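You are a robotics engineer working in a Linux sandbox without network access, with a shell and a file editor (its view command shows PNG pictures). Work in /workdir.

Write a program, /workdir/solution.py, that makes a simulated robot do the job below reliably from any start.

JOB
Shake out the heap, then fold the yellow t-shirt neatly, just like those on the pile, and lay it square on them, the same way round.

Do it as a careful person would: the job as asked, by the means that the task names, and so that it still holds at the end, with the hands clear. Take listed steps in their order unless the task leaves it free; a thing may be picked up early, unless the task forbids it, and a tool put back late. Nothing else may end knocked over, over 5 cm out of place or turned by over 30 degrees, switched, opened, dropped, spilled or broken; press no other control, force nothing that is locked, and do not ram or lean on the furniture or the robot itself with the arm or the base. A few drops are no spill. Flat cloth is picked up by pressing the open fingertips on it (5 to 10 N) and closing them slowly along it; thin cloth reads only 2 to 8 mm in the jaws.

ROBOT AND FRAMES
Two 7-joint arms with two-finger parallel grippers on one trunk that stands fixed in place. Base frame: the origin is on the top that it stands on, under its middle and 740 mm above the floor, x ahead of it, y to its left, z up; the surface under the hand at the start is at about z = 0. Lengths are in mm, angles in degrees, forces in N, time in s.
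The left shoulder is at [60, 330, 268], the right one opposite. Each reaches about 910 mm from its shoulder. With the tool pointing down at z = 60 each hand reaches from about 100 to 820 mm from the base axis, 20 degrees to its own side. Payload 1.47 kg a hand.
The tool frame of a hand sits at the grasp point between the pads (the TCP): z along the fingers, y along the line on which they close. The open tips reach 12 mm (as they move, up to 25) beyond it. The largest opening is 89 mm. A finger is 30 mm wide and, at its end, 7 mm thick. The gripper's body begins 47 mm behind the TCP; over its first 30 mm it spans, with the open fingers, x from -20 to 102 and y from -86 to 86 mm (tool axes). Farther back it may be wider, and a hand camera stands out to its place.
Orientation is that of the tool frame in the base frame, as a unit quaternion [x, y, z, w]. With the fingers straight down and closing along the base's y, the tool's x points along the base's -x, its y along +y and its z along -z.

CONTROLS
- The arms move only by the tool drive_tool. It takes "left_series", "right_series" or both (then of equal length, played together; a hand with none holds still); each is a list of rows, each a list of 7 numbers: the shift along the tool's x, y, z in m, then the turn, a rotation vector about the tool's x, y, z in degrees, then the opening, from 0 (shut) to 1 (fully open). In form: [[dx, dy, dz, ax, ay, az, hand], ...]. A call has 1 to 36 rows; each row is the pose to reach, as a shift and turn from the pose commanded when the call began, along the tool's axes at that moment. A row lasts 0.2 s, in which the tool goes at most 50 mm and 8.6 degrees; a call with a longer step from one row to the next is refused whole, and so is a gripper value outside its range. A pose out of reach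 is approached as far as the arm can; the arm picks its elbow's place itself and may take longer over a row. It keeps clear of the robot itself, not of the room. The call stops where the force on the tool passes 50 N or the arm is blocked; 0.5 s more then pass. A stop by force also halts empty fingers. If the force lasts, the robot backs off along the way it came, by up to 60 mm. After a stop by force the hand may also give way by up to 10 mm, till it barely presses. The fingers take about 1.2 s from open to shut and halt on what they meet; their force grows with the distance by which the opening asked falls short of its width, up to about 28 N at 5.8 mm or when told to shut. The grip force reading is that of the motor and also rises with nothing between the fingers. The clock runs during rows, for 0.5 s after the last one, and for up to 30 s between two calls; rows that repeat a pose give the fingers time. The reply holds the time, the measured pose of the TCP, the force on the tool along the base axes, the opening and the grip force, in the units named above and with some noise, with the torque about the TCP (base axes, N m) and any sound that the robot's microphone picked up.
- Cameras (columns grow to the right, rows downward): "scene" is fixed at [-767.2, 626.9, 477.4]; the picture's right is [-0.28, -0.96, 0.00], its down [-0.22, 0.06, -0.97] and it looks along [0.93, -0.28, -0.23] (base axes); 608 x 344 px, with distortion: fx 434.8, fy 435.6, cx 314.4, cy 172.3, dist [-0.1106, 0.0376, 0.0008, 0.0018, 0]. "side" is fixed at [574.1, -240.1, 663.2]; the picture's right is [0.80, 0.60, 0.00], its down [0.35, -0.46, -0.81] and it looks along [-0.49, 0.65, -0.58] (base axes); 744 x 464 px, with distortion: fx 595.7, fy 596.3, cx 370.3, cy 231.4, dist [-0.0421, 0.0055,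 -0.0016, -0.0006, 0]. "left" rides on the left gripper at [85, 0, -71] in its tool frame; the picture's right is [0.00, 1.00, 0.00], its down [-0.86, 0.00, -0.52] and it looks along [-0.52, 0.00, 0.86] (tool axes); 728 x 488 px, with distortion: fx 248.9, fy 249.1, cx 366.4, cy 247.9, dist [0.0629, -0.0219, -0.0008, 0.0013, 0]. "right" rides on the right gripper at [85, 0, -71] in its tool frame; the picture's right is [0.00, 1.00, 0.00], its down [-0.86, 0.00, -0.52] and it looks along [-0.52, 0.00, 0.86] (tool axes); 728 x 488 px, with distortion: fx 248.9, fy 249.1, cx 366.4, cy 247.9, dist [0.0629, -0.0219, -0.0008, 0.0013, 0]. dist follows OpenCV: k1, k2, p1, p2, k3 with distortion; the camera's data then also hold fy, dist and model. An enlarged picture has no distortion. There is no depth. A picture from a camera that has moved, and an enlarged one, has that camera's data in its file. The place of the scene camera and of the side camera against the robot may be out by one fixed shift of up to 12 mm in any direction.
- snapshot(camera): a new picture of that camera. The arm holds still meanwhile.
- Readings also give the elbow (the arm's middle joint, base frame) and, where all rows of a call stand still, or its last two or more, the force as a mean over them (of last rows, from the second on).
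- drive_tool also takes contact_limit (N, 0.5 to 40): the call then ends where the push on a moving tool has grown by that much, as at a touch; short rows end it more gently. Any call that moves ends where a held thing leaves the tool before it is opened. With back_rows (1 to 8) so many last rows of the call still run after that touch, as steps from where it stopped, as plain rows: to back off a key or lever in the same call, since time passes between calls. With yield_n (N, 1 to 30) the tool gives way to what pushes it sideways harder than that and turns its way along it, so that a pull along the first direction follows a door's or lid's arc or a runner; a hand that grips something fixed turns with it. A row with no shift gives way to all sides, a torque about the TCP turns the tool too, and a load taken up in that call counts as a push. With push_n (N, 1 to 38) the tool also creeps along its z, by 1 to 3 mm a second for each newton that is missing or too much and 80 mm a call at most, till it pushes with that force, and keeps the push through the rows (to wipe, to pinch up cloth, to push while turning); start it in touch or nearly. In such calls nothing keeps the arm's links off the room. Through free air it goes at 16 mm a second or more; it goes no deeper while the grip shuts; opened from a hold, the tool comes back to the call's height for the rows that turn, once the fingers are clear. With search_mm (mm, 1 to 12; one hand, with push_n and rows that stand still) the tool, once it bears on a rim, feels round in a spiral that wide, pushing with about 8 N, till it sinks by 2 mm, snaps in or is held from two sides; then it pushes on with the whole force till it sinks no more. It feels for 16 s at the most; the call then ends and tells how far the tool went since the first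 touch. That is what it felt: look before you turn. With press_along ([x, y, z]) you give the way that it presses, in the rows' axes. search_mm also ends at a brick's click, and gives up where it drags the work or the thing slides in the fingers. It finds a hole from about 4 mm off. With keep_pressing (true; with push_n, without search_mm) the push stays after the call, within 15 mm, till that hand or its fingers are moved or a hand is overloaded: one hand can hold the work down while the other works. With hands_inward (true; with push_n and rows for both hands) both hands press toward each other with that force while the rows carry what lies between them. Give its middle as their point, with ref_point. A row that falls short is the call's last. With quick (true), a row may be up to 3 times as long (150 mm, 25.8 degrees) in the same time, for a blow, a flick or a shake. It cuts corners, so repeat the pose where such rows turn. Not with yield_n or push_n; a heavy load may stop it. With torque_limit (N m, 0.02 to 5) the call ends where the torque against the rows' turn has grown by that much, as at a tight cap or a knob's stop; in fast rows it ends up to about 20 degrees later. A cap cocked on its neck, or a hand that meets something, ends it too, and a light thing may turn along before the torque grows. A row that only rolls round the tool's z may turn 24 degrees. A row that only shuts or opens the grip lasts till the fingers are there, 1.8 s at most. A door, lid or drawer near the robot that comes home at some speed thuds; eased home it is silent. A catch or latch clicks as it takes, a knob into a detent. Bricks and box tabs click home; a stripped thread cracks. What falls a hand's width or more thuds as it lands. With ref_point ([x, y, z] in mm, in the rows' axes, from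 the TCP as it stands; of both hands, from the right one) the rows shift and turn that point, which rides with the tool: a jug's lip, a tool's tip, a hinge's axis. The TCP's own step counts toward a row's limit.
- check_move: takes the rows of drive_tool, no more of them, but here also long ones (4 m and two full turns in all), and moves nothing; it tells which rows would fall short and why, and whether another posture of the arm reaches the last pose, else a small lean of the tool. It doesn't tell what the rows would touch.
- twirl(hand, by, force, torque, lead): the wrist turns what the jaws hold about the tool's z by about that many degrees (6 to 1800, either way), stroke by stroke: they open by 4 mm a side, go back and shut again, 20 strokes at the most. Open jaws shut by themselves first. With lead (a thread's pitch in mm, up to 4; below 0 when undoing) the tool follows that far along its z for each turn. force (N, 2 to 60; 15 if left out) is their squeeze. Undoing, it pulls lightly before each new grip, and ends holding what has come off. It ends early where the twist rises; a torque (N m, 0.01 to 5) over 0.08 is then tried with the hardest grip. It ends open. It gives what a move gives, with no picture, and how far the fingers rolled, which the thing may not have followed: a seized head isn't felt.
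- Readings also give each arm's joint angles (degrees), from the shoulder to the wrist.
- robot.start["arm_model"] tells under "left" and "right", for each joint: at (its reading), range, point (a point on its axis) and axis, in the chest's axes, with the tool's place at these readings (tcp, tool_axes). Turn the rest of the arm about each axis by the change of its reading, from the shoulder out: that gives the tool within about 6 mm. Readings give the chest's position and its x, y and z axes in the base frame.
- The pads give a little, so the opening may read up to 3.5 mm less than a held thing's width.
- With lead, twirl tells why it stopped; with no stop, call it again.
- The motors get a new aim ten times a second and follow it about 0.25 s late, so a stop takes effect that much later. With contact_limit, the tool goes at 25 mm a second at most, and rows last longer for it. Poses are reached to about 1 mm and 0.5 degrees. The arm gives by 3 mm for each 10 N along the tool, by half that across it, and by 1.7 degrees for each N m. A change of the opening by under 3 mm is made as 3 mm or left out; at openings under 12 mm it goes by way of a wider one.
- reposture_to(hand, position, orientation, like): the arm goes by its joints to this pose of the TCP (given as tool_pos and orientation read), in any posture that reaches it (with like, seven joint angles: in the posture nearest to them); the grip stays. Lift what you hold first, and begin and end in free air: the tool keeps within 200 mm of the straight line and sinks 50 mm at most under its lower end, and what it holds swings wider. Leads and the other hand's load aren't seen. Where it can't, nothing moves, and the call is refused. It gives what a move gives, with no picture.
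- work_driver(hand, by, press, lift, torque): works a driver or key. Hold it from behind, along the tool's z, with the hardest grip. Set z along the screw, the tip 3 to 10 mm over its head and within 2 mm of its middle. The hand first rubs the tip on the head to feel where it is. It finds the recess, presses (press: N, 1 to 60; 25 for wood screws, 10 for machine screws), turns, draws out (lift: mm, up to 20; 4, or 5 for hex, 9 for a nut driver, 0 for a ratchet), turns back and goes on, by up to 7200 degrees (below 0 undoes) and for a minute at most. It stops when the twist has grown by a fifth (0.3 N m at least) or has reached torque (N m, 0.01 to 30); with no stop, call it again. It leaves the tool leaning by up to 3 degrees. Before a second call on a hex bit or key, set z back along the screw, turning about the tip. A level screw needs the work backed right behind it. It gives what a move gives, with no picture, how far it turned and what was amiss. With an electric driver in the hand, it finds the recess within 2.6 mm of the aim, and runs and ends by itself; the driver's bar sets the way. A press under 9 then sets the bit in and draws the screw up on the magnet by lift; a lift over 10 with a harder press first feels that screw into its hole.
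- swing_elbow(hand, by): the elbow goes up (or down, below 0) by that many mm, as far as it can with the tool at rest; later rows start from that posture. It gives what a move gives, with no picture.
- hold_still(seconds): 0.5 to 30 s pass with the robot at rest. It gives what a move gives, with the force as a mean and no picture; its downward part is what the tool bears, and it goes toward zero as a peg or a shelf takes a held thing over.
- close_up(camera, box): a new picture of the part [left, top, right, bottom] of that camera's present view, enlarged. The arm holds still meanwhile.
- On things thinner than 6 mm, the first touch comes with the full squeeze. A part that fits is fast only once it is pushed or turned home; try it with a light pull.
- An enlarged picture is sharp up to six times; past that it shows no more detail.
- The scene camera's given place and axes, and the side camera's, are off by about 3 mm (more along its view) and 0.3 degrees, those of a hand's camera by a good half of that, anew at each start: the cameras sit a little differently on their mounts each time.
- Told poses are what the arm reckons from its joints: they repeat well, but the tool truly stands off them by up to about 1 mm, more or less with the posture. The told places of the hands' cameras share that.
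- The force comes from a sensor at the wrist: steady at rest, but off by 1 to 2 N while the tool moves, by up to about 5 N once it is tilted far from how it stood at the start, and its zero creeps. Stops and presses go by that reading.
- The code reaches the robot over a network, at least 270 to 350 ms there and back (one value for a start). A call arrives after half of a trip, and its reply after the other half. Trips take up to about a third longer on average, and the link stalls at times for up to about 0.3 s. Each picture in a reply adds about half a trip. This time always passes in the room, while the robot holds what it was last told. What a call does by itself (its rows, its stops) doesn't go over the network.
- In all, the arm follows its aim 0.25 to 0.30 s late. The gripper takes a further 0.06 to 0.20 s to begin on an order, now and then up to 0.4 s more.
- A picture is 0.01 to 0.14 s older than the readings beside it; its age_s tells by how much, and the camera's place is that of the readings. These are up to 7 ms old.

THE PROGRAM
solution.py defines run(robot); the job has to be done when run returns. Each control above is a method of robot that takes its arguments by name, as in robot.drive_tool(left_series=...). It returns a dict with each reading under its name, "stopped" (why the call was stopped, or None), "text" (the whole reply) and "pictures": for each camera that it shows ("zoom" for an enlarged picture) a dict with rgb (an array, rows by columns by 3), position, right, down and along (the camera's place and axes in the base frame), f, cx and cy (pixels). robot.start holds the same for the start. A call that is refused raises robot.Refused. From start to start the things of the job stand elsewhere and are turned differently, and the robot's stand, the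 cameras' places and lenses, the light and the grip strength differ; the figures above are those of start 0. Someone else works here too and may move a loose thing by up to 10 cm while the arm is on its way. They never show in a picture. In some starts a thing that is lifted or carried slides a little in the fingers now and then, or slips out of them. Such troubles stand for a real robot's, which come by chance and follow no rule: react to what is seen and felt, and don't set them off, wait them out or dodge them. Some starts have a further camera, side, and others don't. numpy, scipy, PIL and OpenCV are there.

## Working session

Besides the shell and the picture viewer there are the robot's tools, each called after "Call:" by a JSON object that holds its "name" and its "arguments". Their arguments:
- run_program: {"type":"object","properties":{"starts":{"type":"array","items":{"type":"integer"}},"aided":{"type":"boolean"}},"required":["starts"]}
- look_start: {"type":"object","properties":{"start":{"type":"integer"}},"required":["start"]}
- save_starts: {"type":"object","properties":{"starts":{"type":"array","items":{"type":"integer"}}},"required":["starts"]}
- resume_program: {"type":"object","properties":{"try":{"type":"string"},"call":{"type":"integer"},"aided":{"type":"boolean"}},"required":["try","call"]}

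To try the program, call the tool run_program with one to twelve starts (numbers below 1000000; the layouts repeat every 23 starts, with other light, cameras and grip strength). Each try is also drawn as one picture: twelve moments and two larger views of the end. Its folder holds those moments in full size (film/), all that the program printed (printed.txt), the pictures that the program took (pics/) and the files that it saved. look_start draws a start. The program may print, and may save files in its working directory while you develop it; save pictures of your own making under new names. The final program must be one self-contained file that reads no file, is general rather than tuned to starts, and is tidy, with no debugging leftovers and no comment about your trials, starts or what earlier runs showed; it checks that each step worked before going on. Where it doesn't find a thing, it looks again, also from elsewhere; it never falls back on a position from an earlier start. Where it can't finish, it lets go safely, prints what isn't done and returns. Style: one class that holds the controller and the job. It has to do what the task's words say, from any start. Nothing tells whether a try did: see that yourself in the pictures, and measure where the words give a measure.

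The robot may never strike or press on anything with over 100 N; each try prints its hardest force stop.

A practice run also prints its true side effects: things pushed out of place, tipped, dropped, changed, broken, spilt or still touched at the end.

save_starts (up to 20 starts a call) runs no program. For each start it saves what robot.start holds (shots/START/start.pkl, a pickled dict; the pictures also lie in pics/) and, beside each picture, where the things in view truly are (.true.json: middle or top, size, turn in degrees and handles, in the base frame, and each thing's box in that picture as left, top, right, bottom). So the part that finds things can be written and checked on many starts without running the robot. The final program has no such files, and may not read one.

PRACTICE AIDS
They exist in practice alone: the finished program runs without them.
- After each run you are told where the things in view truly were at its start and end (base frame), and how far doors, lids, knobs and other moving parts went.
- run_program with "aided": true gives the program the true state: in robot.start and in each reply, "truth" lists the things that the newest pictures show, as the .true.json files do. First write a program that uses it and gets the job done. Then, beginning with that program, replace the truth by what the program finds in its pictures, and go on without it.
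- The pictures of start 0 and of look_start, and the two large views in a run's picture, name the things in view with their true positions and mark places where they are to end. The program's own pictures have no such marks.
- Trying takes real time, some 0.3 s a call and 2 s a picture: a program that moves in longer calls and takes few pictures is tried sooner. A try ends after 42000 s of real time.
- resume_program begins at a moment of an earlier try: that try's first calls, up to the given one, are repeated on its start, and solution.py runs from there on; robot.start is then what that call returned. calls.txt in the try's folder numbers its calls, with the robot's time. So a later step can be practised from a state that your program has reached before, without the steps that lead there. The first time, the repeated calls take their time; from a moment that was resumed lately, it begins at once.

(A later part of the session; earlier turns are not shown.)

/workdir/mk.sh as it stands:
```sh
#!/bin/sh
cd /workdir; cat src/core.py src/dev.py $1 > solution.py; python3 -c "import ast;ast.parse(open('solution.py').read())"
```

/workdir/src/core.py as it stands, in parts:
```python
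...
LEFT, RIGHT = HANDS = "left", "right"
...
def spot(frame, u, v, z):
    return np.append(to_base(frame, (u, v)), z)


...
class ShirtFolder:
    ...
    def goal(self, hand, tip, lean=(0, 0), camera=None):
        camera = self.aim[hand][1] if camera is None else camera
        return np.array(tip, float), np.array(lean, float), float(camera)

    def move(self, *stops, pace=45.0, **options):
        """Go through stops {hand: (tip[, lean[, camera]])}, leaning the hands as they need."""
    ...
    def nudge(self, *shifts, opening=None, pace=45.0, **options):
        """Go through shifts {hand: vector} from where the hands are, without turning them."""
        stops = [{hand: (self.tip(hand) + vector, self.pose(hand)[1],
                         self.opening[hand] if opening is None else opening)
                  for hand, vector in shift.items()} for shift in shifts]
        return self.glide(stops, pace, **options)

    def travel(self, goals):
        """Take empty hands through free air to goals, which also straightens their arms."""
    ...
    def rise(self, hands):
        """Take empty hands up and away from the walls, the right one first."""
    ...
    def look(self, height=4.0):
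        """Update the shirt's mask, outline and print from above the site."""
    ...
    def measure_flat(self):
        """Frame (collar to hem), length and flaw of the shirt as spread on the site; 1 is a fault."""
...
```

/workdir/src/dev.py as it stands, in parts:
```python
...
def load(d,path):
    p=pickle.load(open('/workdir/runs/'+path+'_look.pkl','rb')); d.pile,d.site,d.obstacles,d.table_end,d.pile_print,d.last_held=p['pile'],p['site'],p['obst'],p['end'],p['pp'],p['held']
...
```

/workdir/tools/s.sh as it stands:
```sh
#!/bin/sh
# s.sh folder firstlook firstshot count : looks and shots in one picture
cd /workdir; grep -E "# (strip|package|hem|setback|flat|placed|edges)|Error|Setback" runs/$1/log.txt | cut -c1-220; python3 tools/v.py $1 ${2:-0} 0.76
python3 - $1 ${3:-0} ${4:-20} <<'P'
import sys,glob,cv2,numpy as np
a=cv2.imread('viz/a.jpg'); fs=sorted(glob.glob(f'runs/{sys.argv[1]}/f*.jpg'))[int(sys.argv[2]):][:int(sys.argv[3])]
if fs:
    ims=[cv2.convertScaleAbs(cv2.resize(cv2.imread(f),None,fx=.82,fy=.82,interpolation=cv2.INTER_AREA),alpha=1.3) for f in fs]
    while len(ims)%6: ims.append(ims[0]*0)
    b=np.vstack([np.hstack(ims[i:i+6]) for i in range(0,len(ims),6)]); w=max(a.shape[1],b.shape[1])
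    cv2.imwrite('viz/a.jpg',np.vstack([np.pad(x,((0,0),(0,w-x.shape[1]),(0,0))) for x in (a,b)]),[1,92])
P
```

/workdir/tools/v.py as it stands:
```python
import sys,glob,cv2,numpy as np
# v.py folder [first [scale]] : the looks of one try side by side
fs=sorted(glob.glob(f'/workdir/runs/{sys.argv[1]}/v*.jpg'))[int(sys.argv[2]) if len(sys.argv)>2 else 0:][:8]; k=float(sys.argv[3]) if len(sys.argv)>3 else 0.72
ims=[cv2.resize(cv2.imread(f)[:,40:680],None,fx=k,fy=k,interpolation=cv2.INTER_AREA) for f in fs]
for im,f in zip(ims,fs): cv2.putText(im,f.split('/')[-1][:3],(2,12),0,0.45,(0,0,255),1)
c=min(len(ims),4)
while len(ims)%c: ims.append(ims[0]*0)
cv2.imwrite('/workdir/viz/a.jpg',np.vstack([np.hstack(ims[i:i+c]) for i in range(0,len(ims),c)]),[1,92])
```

Call:
{"name": "resume_program", "arguments": {"try": "029_start6", "call": 116, "aided": true}}

```text
start 6: the program ran to its end; ended at 341 s after 36 calls; force stops 0; side effects: none; picture: runs/036_start6/film.png
truly, at the start (base frame, mm): yellow t-shirt middle [263.0, 307.0, 28.0], its own corners (two of the hem, then the upper outer ends) [[198.0, 317.0, 2.0], [237.0, 234.0, 2.0], [271.0, 211.0, 1.0], [209.0, 383.0, 1.0]], the middle of its top edge [365.0, 298.0, 2.0], 20% lying open; address label middle [495.0, 90.0, 75.0], turned -90.0 degrees; folded yellow t-shirt middle [338.0, 601.0, 31.0], turned -90.0 degrees; label feeder middle [521.0, 90.0, 38.0], turned -90.0 degrees; folded yellow t-shirt middle [343.0, 600.0, 10.0], turned -90.0 degrees; brown carton left top flap middle [382.0, -75.0, 8.0], turned to 0.0 degrees (shut 90.0, open 0.0); brown carton left wall middle [295.0, -75.0, 8.0], turned to 2.0 degrees (shut 90.0, open 0.0); brown carton front top flap middle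 [386.0, -105.0, 2.0], turned to 0.0 degrees (shut 90.0, open 0.0); brown carton middle [295.0, -105.0, 2.0], turned -90.0 degrees; brown carton left bottom flap middle [208.0, -75.0, 8.0], turned to 0.0 degrees (shut 90.0, open 0.0); brown carton front bottom flap middle [204.0, -105.0, 2.0], turned to 0.0 degrees (shut 90.0, open 0.0)
truly, at the end (base frame, mm): yellow t-shirt middle [411.0, 305.0, 5.0], its own corners (two of the hem, then the upper outer ends) [[599.0, 505.0, 5.0], [635.0, 210.0, 4.0], [379.0, 89.0, 6.0], [296.0, 467.0, 2.0]], the middle of its top edge [222.0, 264.0, 2.0], 90% lying open; brown carton back top flap middle [386.0, -265.0, 11.0], turned to 0.0 degrees (shut 90.0, open 0.0); brown carton back wall middle [295.0, -265.0, 11.0], turned to 178.0 degrees (shut 90.0, open 0.0); brown carton back bottom flap middle [204.0, -265.0, 11.0], turned to 0.0 degrees (shut 90.0, open 0.0); brown carton front top flap middle [386.0, -105.0, 2.0], turned to 0.0 degrees (shut 90.0, open 0.0); brown carton middle [295.0, -105.0, 2.0], turned -90.0 degrees; brown carton left top flap middle [382.0, -75.0, 8.0], turned to 0.0 degrees (shut 90.0, open 0.0); brown carton left wall middle [295.0, -75.0, 8.0], turned to 2.0 degrees (shut 90.0, open 0.0); brown carton front bottom flap middle [204.0, -105.0, 2.0], turned to 0.0 degrees (shut 90.0, open 0.0); address label middle [495.0, 90.0, 75.0], turned -90.0 degrees; brown carton left bottom flap middle [208.0, -75.0, 8.0], turned to 0.0 degrees (shut 90.0, open 0.0); label feeder middle [521.0, 90.0, 38.0], turned -90.0 degrees
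truly, parts that move: brown carton left top flap turns from 90 (shut) to 0 (open) degrees: 0 at the start, 0 to 0 on the way, 0 at the end; brown carton left wall turns from 90 (shut) to 0 (open) degrees: 2 at the start, 2 to 2 on the way, 2 at the end; brown carton front top flap turns from 90 (shut) to 0 (open) degrees: 0 at the start, 0 to 0 on the way, 0 at the end; brown carton left bottom flap turns from 90 (shut) to 0 (open) degrees: 0 at the start, 0 to 0 on the way, 0 at the end; brown carton front bottom flap turns from 90 (shut) to 0 (open) degrees: 0 at the start, 0 to 0 on the way, 0 at the end; brown carton back top flap turns from 90 (shut) to 0 (open) degrees: 0 at the start, 0 to 0 on the way, 0 at the end; brown carton back wall turns from 90 (shut) to 0 (open) degrees: 178 at the start, 178 to 178 on the way, 178 at the end; brown carton back bottom flap turns from 90 (shut) to 0 (open) degrees: 0 at the start, 0 to 0 on the way, 0 at the end
```

```bash
cd /workdir; tools/s.sh 036_start6 0 0 24; grep -v shot runs/036_start6/log.txt | sed -E 's/ \[[-0-9,]+\] \[[-0-9,]+\]//' | cut -c1-170 | tail -24
```

```text
[1 297s r1] # flat frame=[224,267,11] length=418.7 size=0.1 hem=0.0 sides=0.1 neck=0.3 collar=0.1 skew=0.4 slope=0.6 sleeves=-0.2
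[36 340s r288] # flat frame=[209,265,12] length=419.8 size=0.2 hem=0.1 sides=0.1 neck=0.0 collar=0.0 skew=0.7 slope=0.9 sleeves=-0.5
[1 297s r1] # truth own=[[610,500,3],[652,208,4],[389,118,7],[312,466,1]] neck=[236,265,2] open=0.9 top=35.0
[1 297s r1] # flat frame=[224,267,11] length=418.7 size=0.1 hem=0.0 sides=0.1 neck=0.3 collar=0.1 skew=0.4 slope=0.6 sleeves=-0.2
[1 297s r1] # pinch g={l:([253,406,0] [0,0] 66.2) r:([304,151,0] [0,0] -58.8)}
[2 300s r3]   l[302,425,190]t0 F1 w88.8 r[350,-300,300]t0 F0 w88.8 repos  
[3 304s r6]   l[302,425,190]t0 F1 w88.8 r[304,151,190]t0 F0 w88.8 repos  
[4 306s r7]   l[253,405,95]t5 F0 w35.5 r[305,150,95]t0 F1 w35.5 drive  
[5 307s r11]   l[254,406,12]t14 F0 w35.5 r[305,151,8]t0 F1 w35.5 drive  
[6 309s r30]   l[263,401,9]t14 F1 w2.9 r[316,159,4]t0 F1 w3.1 drive push_n 
[7 311s r51]   l[265,392,60]t10 F0 w2.9 r[313,168,60]t1 F1 w3.1 drive  
[11 314s r86]   l[273,347,61]t11 F0 w2.9 r[306,213,60]t7 F0 w3.1 drive  
[14 316s r122]   l[276,338,10]t11 F7 w2.9 r[303,222,8]t13 F1 w3.1 drive  
[17 319s r171]   l[264,370,8]t13 F7 w2.9 r[306,187,8]t4 F0 w3.1 drive  
[20 322s r209]   l[251,401,8]t14 F7 w2.9 r[304,153,8]t0 F0 w3.1 drive  
[23 325s r255]   l[251,401,9]t14 F1 w21.6 r[304,153,8]t0 F0 w22.3 drive  
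[26 328s r277]   l[227,398,51]t15 F0 w21.6 r[283,148,53]t1 F0 w22.1 drive  
[29 330s r280]   l[228,398,120]t7 F0 w21.6 r[283,148,122]t0 F0 w22.3 drive  
[32 333s r283]   l[228,398,120]t7 F1 w21.6 r[283,148,191]t0 F0 w88.8 drive  
[33 337s r285]   l[228,398,121]t7 F1 w21.6 r[350,-300,299]t0 F0 w88.8 repos  
[34 338s r286]   l[302,428,190]t1 F0 w88.8 r[350,-300,299]t0 F0 w88.8 drive  
[35 340s r288]   l[417,320,380]t12 F1 w88.8 r[350,-300,299]t0 F0 w88.8 repos  
[36 340s r288] # look v02_look area=134.2 print=0.0
[36 340s r288] # truth own=[[599,505,5],[635,210,4],[379,89,6],[296,467,2]] neck=[222,264,2] open=0.9 top=24.0
[36 340s r288] # flat frame=[209,265,12] length=419.8 size=0.2 hem=0.1 sides=0.1 neck=0.0 collar=0.0 skew=0.7 slope=0.9 sleeves=-0.5
[36 340s r288] end
```

View /workdir/viz/a.jpg

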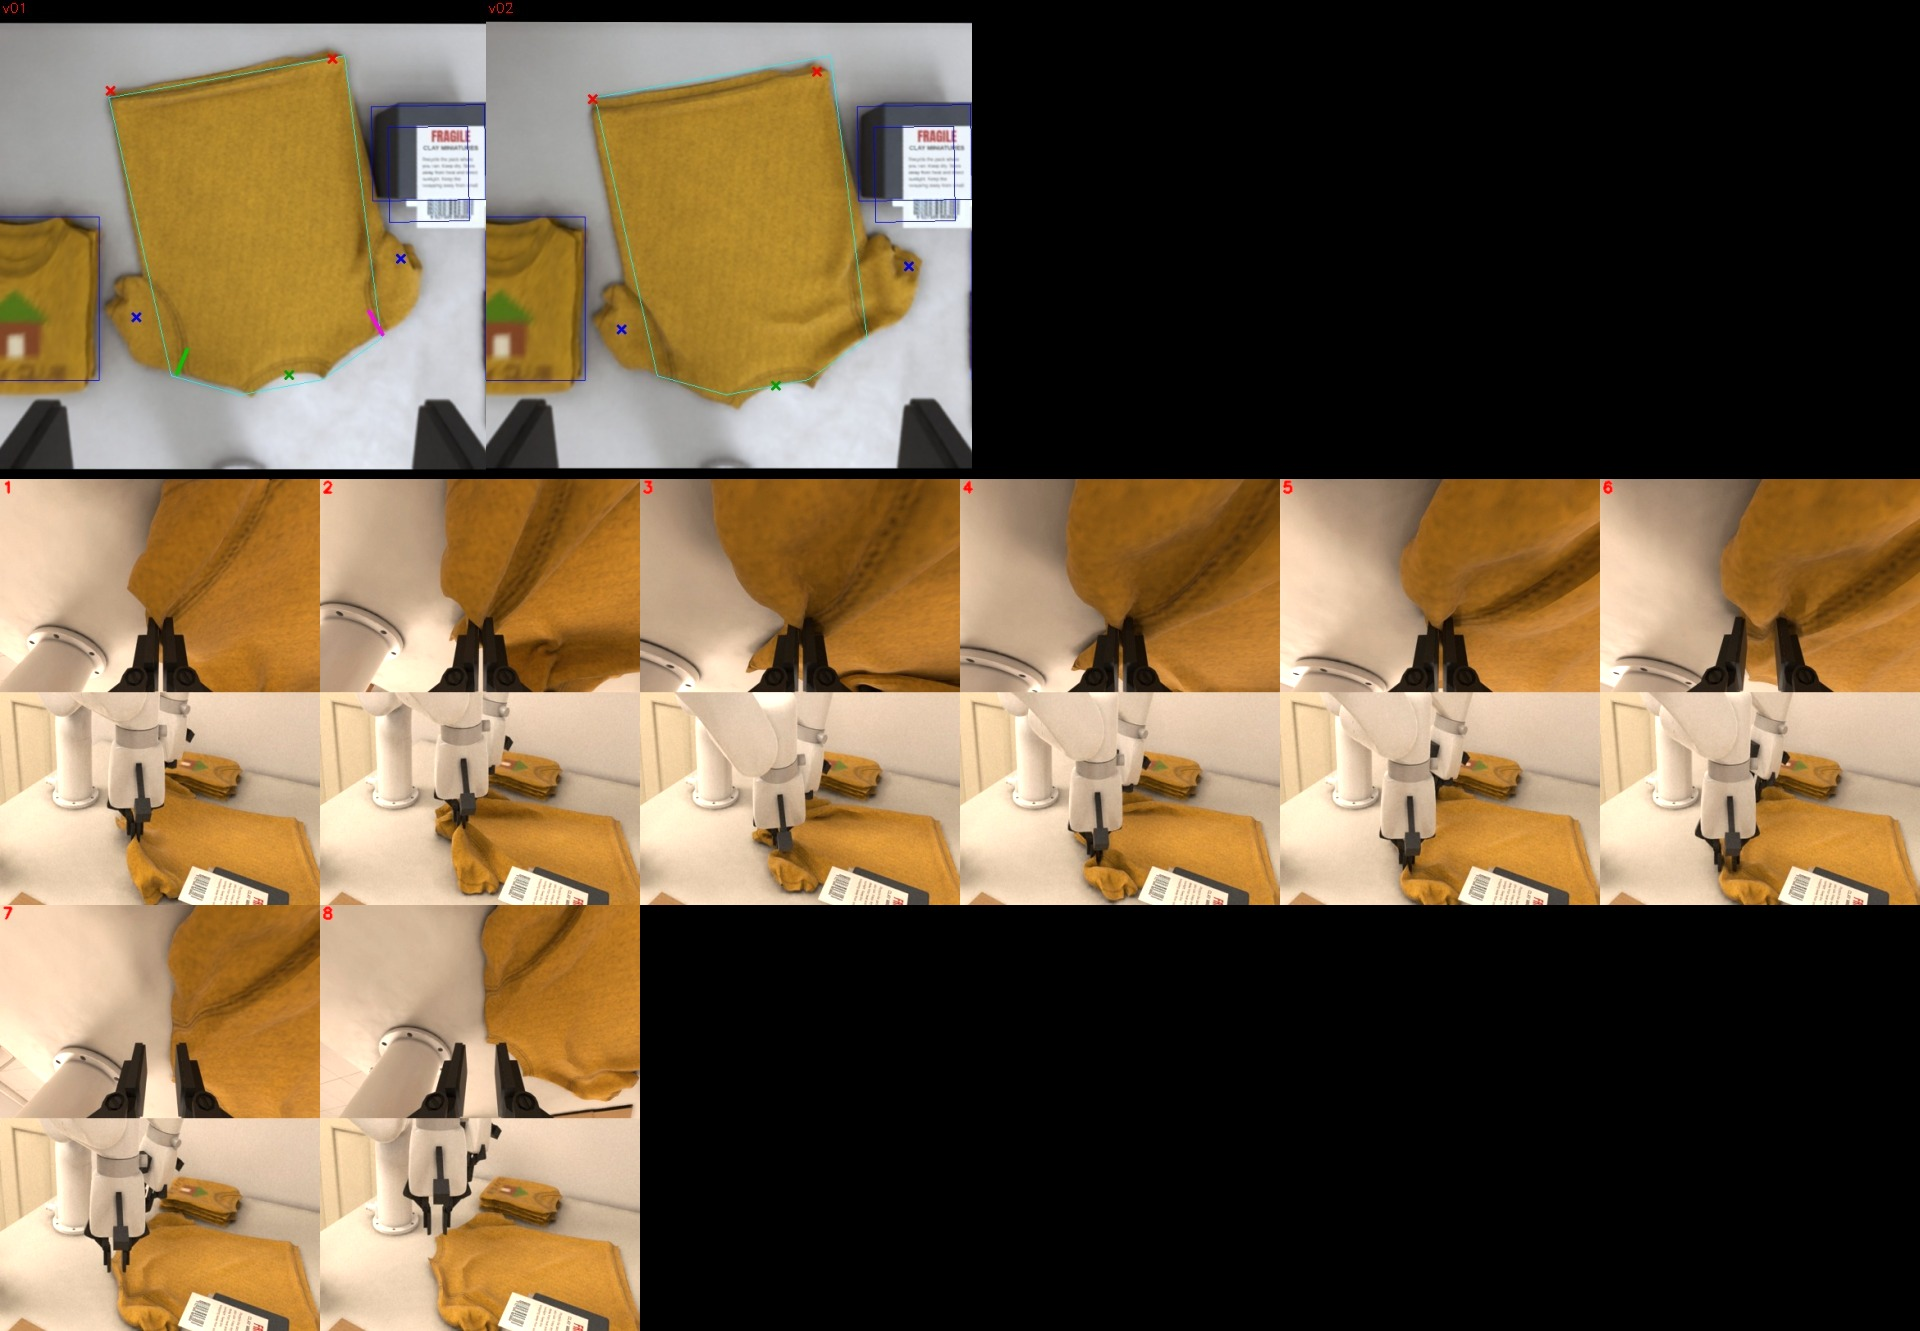

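```bash
cd /workdir && python3 - <<'P'
import cv2,glob,numpy as np,pickle
rows=[]
def rgb(p): return pickle.load(open(p,'rb'))['rgb'][:,:,::-1]
ims=[rgb(f'runs/029_start6/v0{k}_look.pkl') for k in (6,7,8,9)]+[rgb('runs/036_start6/v02_look.pkl'),rgb('runs/034_start6/v03_look.pkl')]
ims=[cv2.convertScaleAbs(cv2.resize(i[20:460,120:640],None,fx=1.45,fy=1.45,interpolation=cv2.INTER_CUBIC),alpha=1.35) for i in ims]
cv2.imwrite('viz/a.jpg',np.vstack([np.hstack(ims[:3]),np.hstack(ims[3:])]),[1,93])
P
```

```text
(no output)
```

View /workdir/viz/a.jpg

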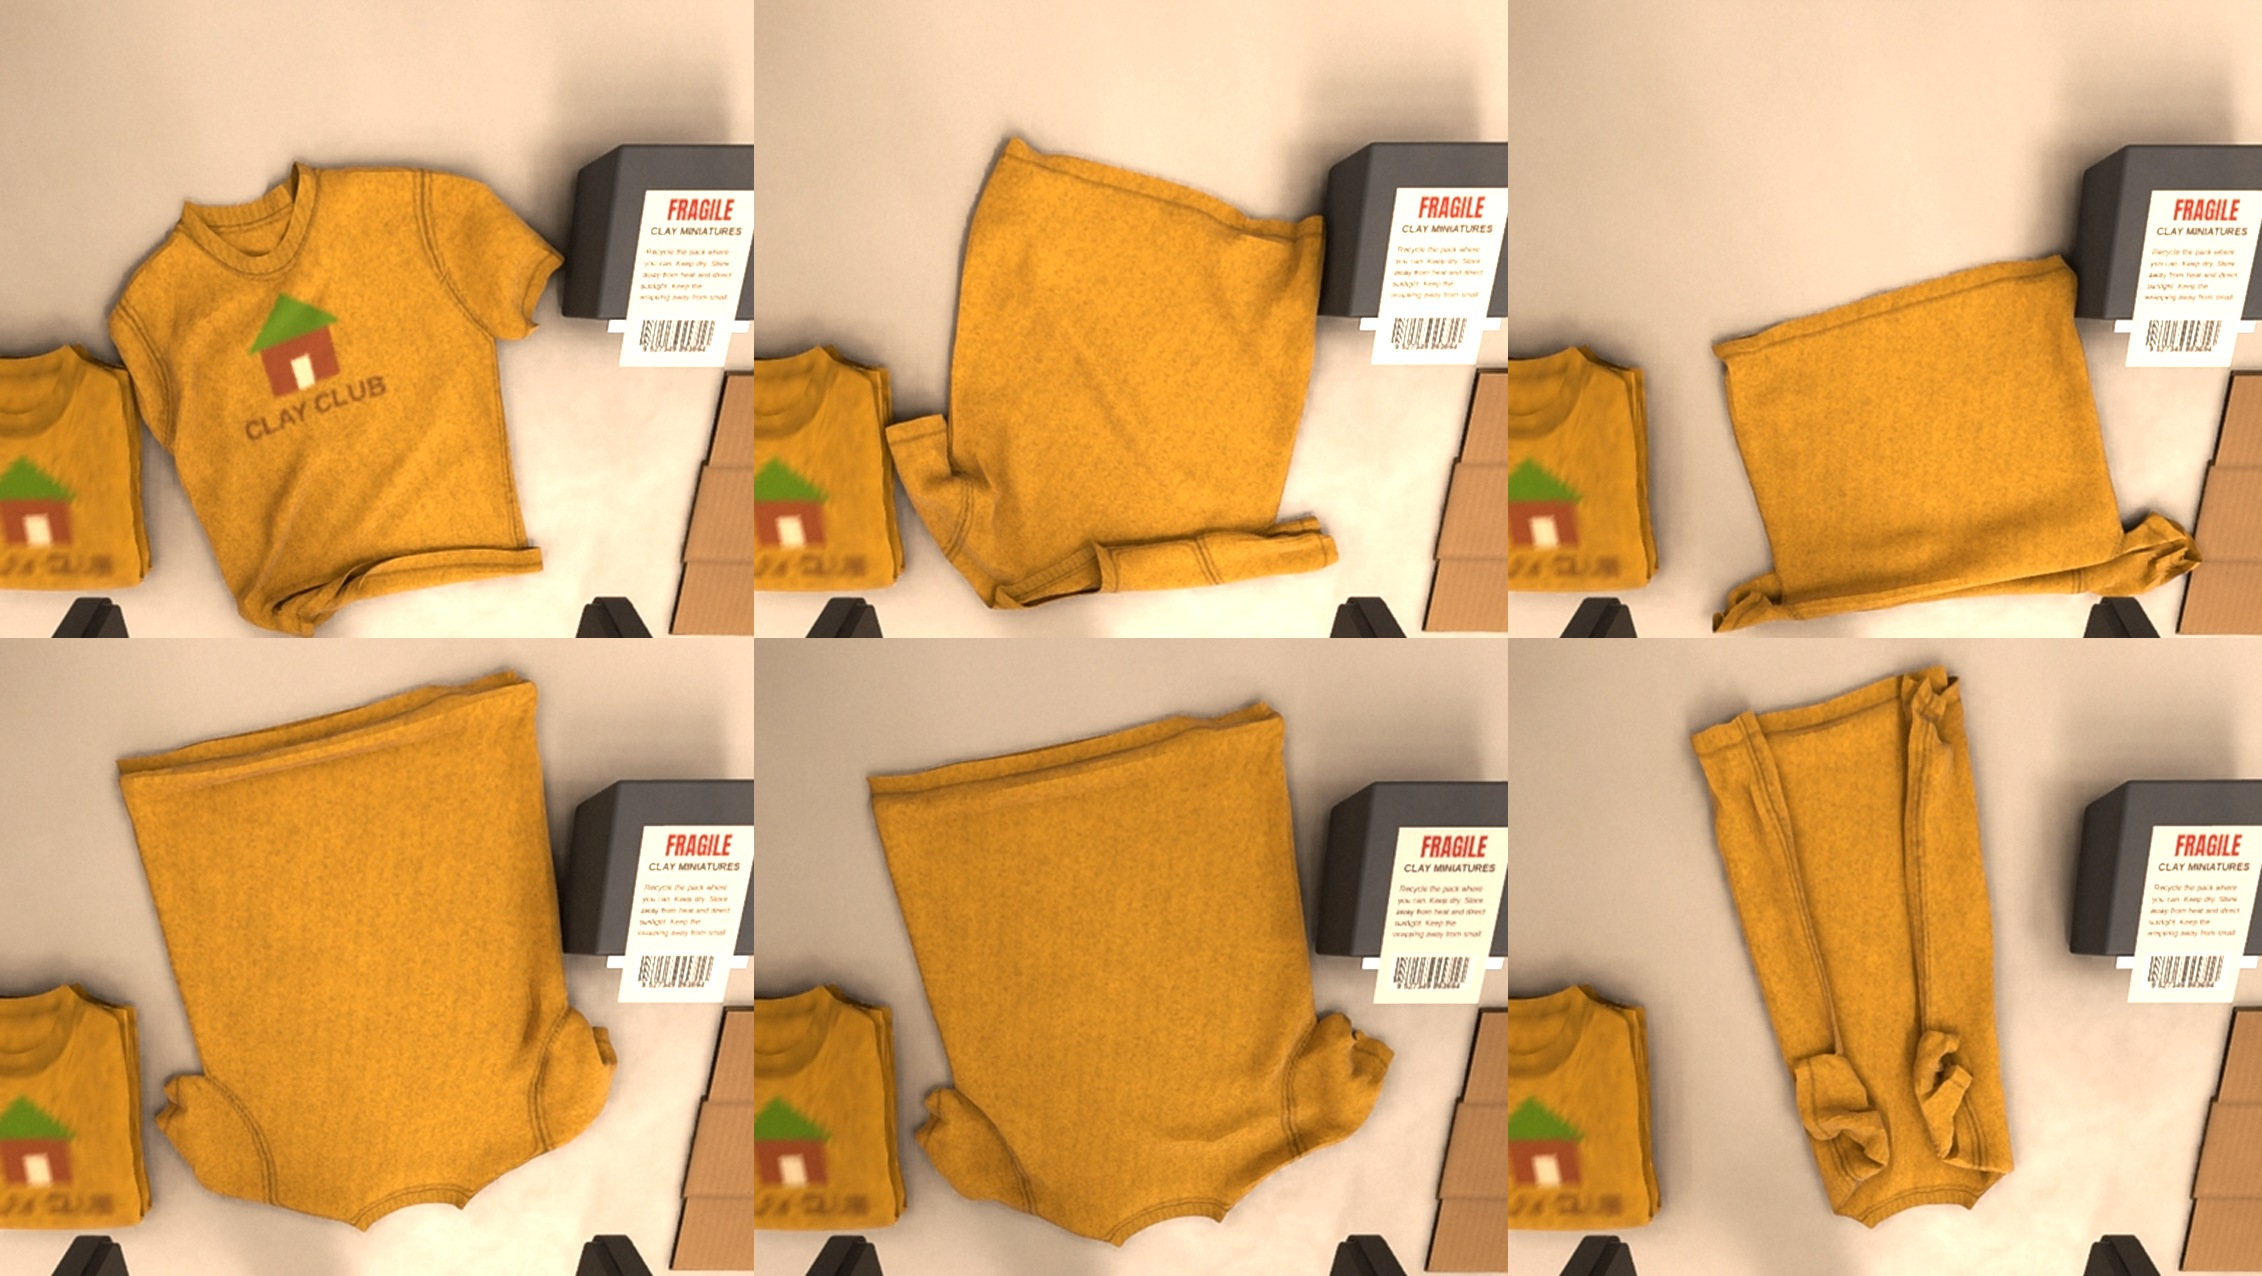

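```bash
cd /workdir && cat > src/t2.py <<'E'
def script(d):
    load(d,'029_start6/v09'); d.look(); fr,size,flaw=d.measure_flat()
    def at(u,v,z): return {RIGHT:(spot(fr,u,-v,z),(0,0),fr[2]+45),LEFT:(spot(fr,u,v,z),(0,0),fr[2]-45)}
    d.travel({h:d.goal(h,*g) for h,g in at(120,170,190).items()})
    d.opening.update({h:14 for h in HANDS})
    for u,v in ((100,180),(125,190),(150,190),(130,170)):
        d.move(at(u,v,45),at(u,v,16))
        d.nudge({h:(0,0,0) for h in HANDS},{h:(0,0,0) for h in HANDS},{h:(0,0,0) for h in HANDS},push_n=12)
        d.move(at(u,v,45))
    d.rise(HANDS); d.look()
    d.travel({h:d.goal(h,*g) for h,g in at(120,170,190).items()})
    d.opening.update({h:14 for h in HANDS})
    d.move(at(75,150,45),at(75,150,12))
    d.move(at(165,215,7),pace=12)
    d.move(at(165,215,45))
    d.rise(HANDS); d.look()
E
./mk.sh src/t2.py
```

```text
(no output)
```

Call:
{"name": "resume_program", "arguments": {"try": "029_start6", "call": 116, "aided": true}}

```text
start 6: the program ran to its end; ended at 357 s after 32 calls; force stops 0; side effects: none; picture: runs/037_start6/film.png
truly, at the start (base frame, mm): yellow t-shirt middle [263.0, 307.0, 28.0], its own corners (two of the hem, then the upper outer ends) [[198.0, 317.0, 2.0], [237.0, 234.0, 2.0], [271.0, 211.0, 1.0], [209.0, 383.0, 1.0]], the middle of its top edge [365.0, 298.0, 2.0], 20% lying open; address label middle [495.0, 90.0, 75.0], turned -90.0 degrees; folded yellow t-shirt middle [338.0, 601.0, 31.0], turned -90.0 degrees; label feeder middle [521.0, 90.0, 38.0], turned -90.0 degrees; folded yellow t-shirt middle [343.0, 600.0, 10.0], turned -90.0 degrees; brown carton left top flap middle [382.0, -75.0, 8.0], turned to 0.0 degrees (shut 90.0, open 0.0); brown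 carton left wall middle [295.0, -75.0, 8.0], turned to 2.0 degrees (shut 90.0, open 0.0); brown carton front top flap middle [386.0, -105.0, 2.0], turned to 0.0 degrees (shut 90.0, open 0.0); brown carton middle [295.0, -105.0, 2.0], turned -90.0 degrees; brown carton left bottom flap middle [208.0, -75.0, 8.0], turned to 0.0 degrees (shut 90.0, open 0.0); brown carton front bottom flap middle [204.0, -105.0, 2.0], turned to 0.0 degrees (shut 90.0, open 0.0)
truly, at the end (base frame, mm): yellow t-shirt middle [453.0, 285.0, 7.0], its own corners (two of the hem, then the upper outer ends) [[609.0, 500.0, 5.0], [654.0, 209.0, 3.0], [457.0, 102.0, 10.0], [331.0, 435.0, 1.0]], the middle of its top edge [303.0, 215.0, 2.0], 78% lying open; brown carton back top flap middle [386.0, -265.0, 11.0], turned to 0.0 degrees (shut 90.0, open 0.0); brown carton back wall middle [295.0, -265.0, 11.0], turned to 178.0 degrees (shut 90.0, open 0.0); brown carton back bottom flap middle [204.0, -265.0, 11.0], turned to 0.0 degrees (shut 90.0, open 0.0); brown carton front top flap middle [386.0, -105.0, 2.0], turned to 0.0 degrees (shut 90.0, open 0.0); brown carton middle [295.0, -105.0, 2.0], turned -90.0 degrees; brown carton left top flap middle [382.0, -75.0, 8.0], turned to 0.0 degrees (shut 90.0, open 0.0); brown carton left wall middle [295.0, -75.0, 8.0], turned to 2.0 degrees (shut 90.0, open 0.0); brown carton front bottom flap middle [204.0, -105.0, 2.0], turned to 0.0 degrees (shut 90.0, open 0.0); address label middle [495.0, 90.0, 75.0], turned -90.0 degrees; brown carton left bottom flap middle [208.0, -75.0, 8.0], turned to 0.0 degrees (shut 90.0, open 0.0); label feeder middle [521.0, 90.0, 38.0], turned -90.0 degrees
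truly, parts that move: brown carton left top flap turns from 90 (shut) to 0 (open) degrees: 0 at the start, 0 to 0 on the way, 0 at the end; brown carton left wall turns from 90 (shut) to 0 (open) degrees: 2 at the start, 2 to 2 on the way, 2 at the end; brown carton front top flap turns from 90 (shut) to 0 (open) degrees: 0 at the start, 0 to 0 on the way, 0 at the end; brown carton left bottom flap turns from 90 (shut) to 0 (open) degrees: 0 at the start, 0 to 0 on the way, 0 at the end; brown carton front bottom flap turns from 90 (shut) to 0 (open) degrees: 0 at the start, 0 to 0 on the way, 0 at the end; brown carton back top flap turns from 90 (shut) to 0 (open) degrees: 0 at the start, 0 to 0 on the way, 0 at the end; brown carton back wall turns from 90 (shut) to 0 (open) degrees: 178 at the start, 178 to 178 on the way, 178 at the end; brown carton back bottom flap turns from 90 (shut) to 0 (open) degrees: 0 at the start, 0 to 0 on the way, 0 at the end
```

```bash
cd /workdir; grep -E "truth|push_n|Error|!!" runs/037_start6/log.txt | sed -E 's/ \[[-0-9,]+\] \[[-0-9,]+\]//' | cut -c1-170; python3 - <<'P'
import cv2,glob,numpy as np,pickle
def rgb(p): return pickle.load(open(p,'rb'))['rgb'][:,:,::-1]
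ims=[rgb(f) for f in sorted(glob.glob('runs/037_start6/v*.pkl'))]
ims=[cv2.convertScaleAbs(cv2.resize(i[230:460,170:600],None,fx=1.6,fy=1.6,interpolation=cv2.INTER_CUBIC),alpha=1.35) for i in ims]
cv2.imwrite('viz/a.jpg',np.hstack(ims),[1,93])
P
```

```text
[1 297s r1] # truth own=[[610,500,3],[652,208,4],[389,118,7],[312,466,1]] neck=[236,265,2] open=0.9 top=35.0
[5 308s r28]   l[288,465,5]t0 F8 w13.7 r[357,112,5]t0 F7 w14.4 drive push_n 
[8 312s r55]   l[311,478,6]t0 F11 w13.7 r[386,108,5]t5 F6 w14.4 drive push_n 
[11 316s r83]   l[335,483,5]t0 F9 w13.9 r[413,112,9]t25 F5 w14.4 drive push_n 
[14 321s r116]   l[320,460,5]t1 F9 w13.9 r[387,128,7]t5 F8 w14.4 drive push_n 
[21 332s r135] # truth own=[[610,500,3],[652,208,4],[393,108,1],[312,465,1]] neck=[237,265,2] open=0.9 top=20.0
[32 356s r198] # truth own=[[609,500,5],[654,209,3],[457,102,10],[331,435,1]] neck=[303,215,2] open=0.8 top=34.0
```

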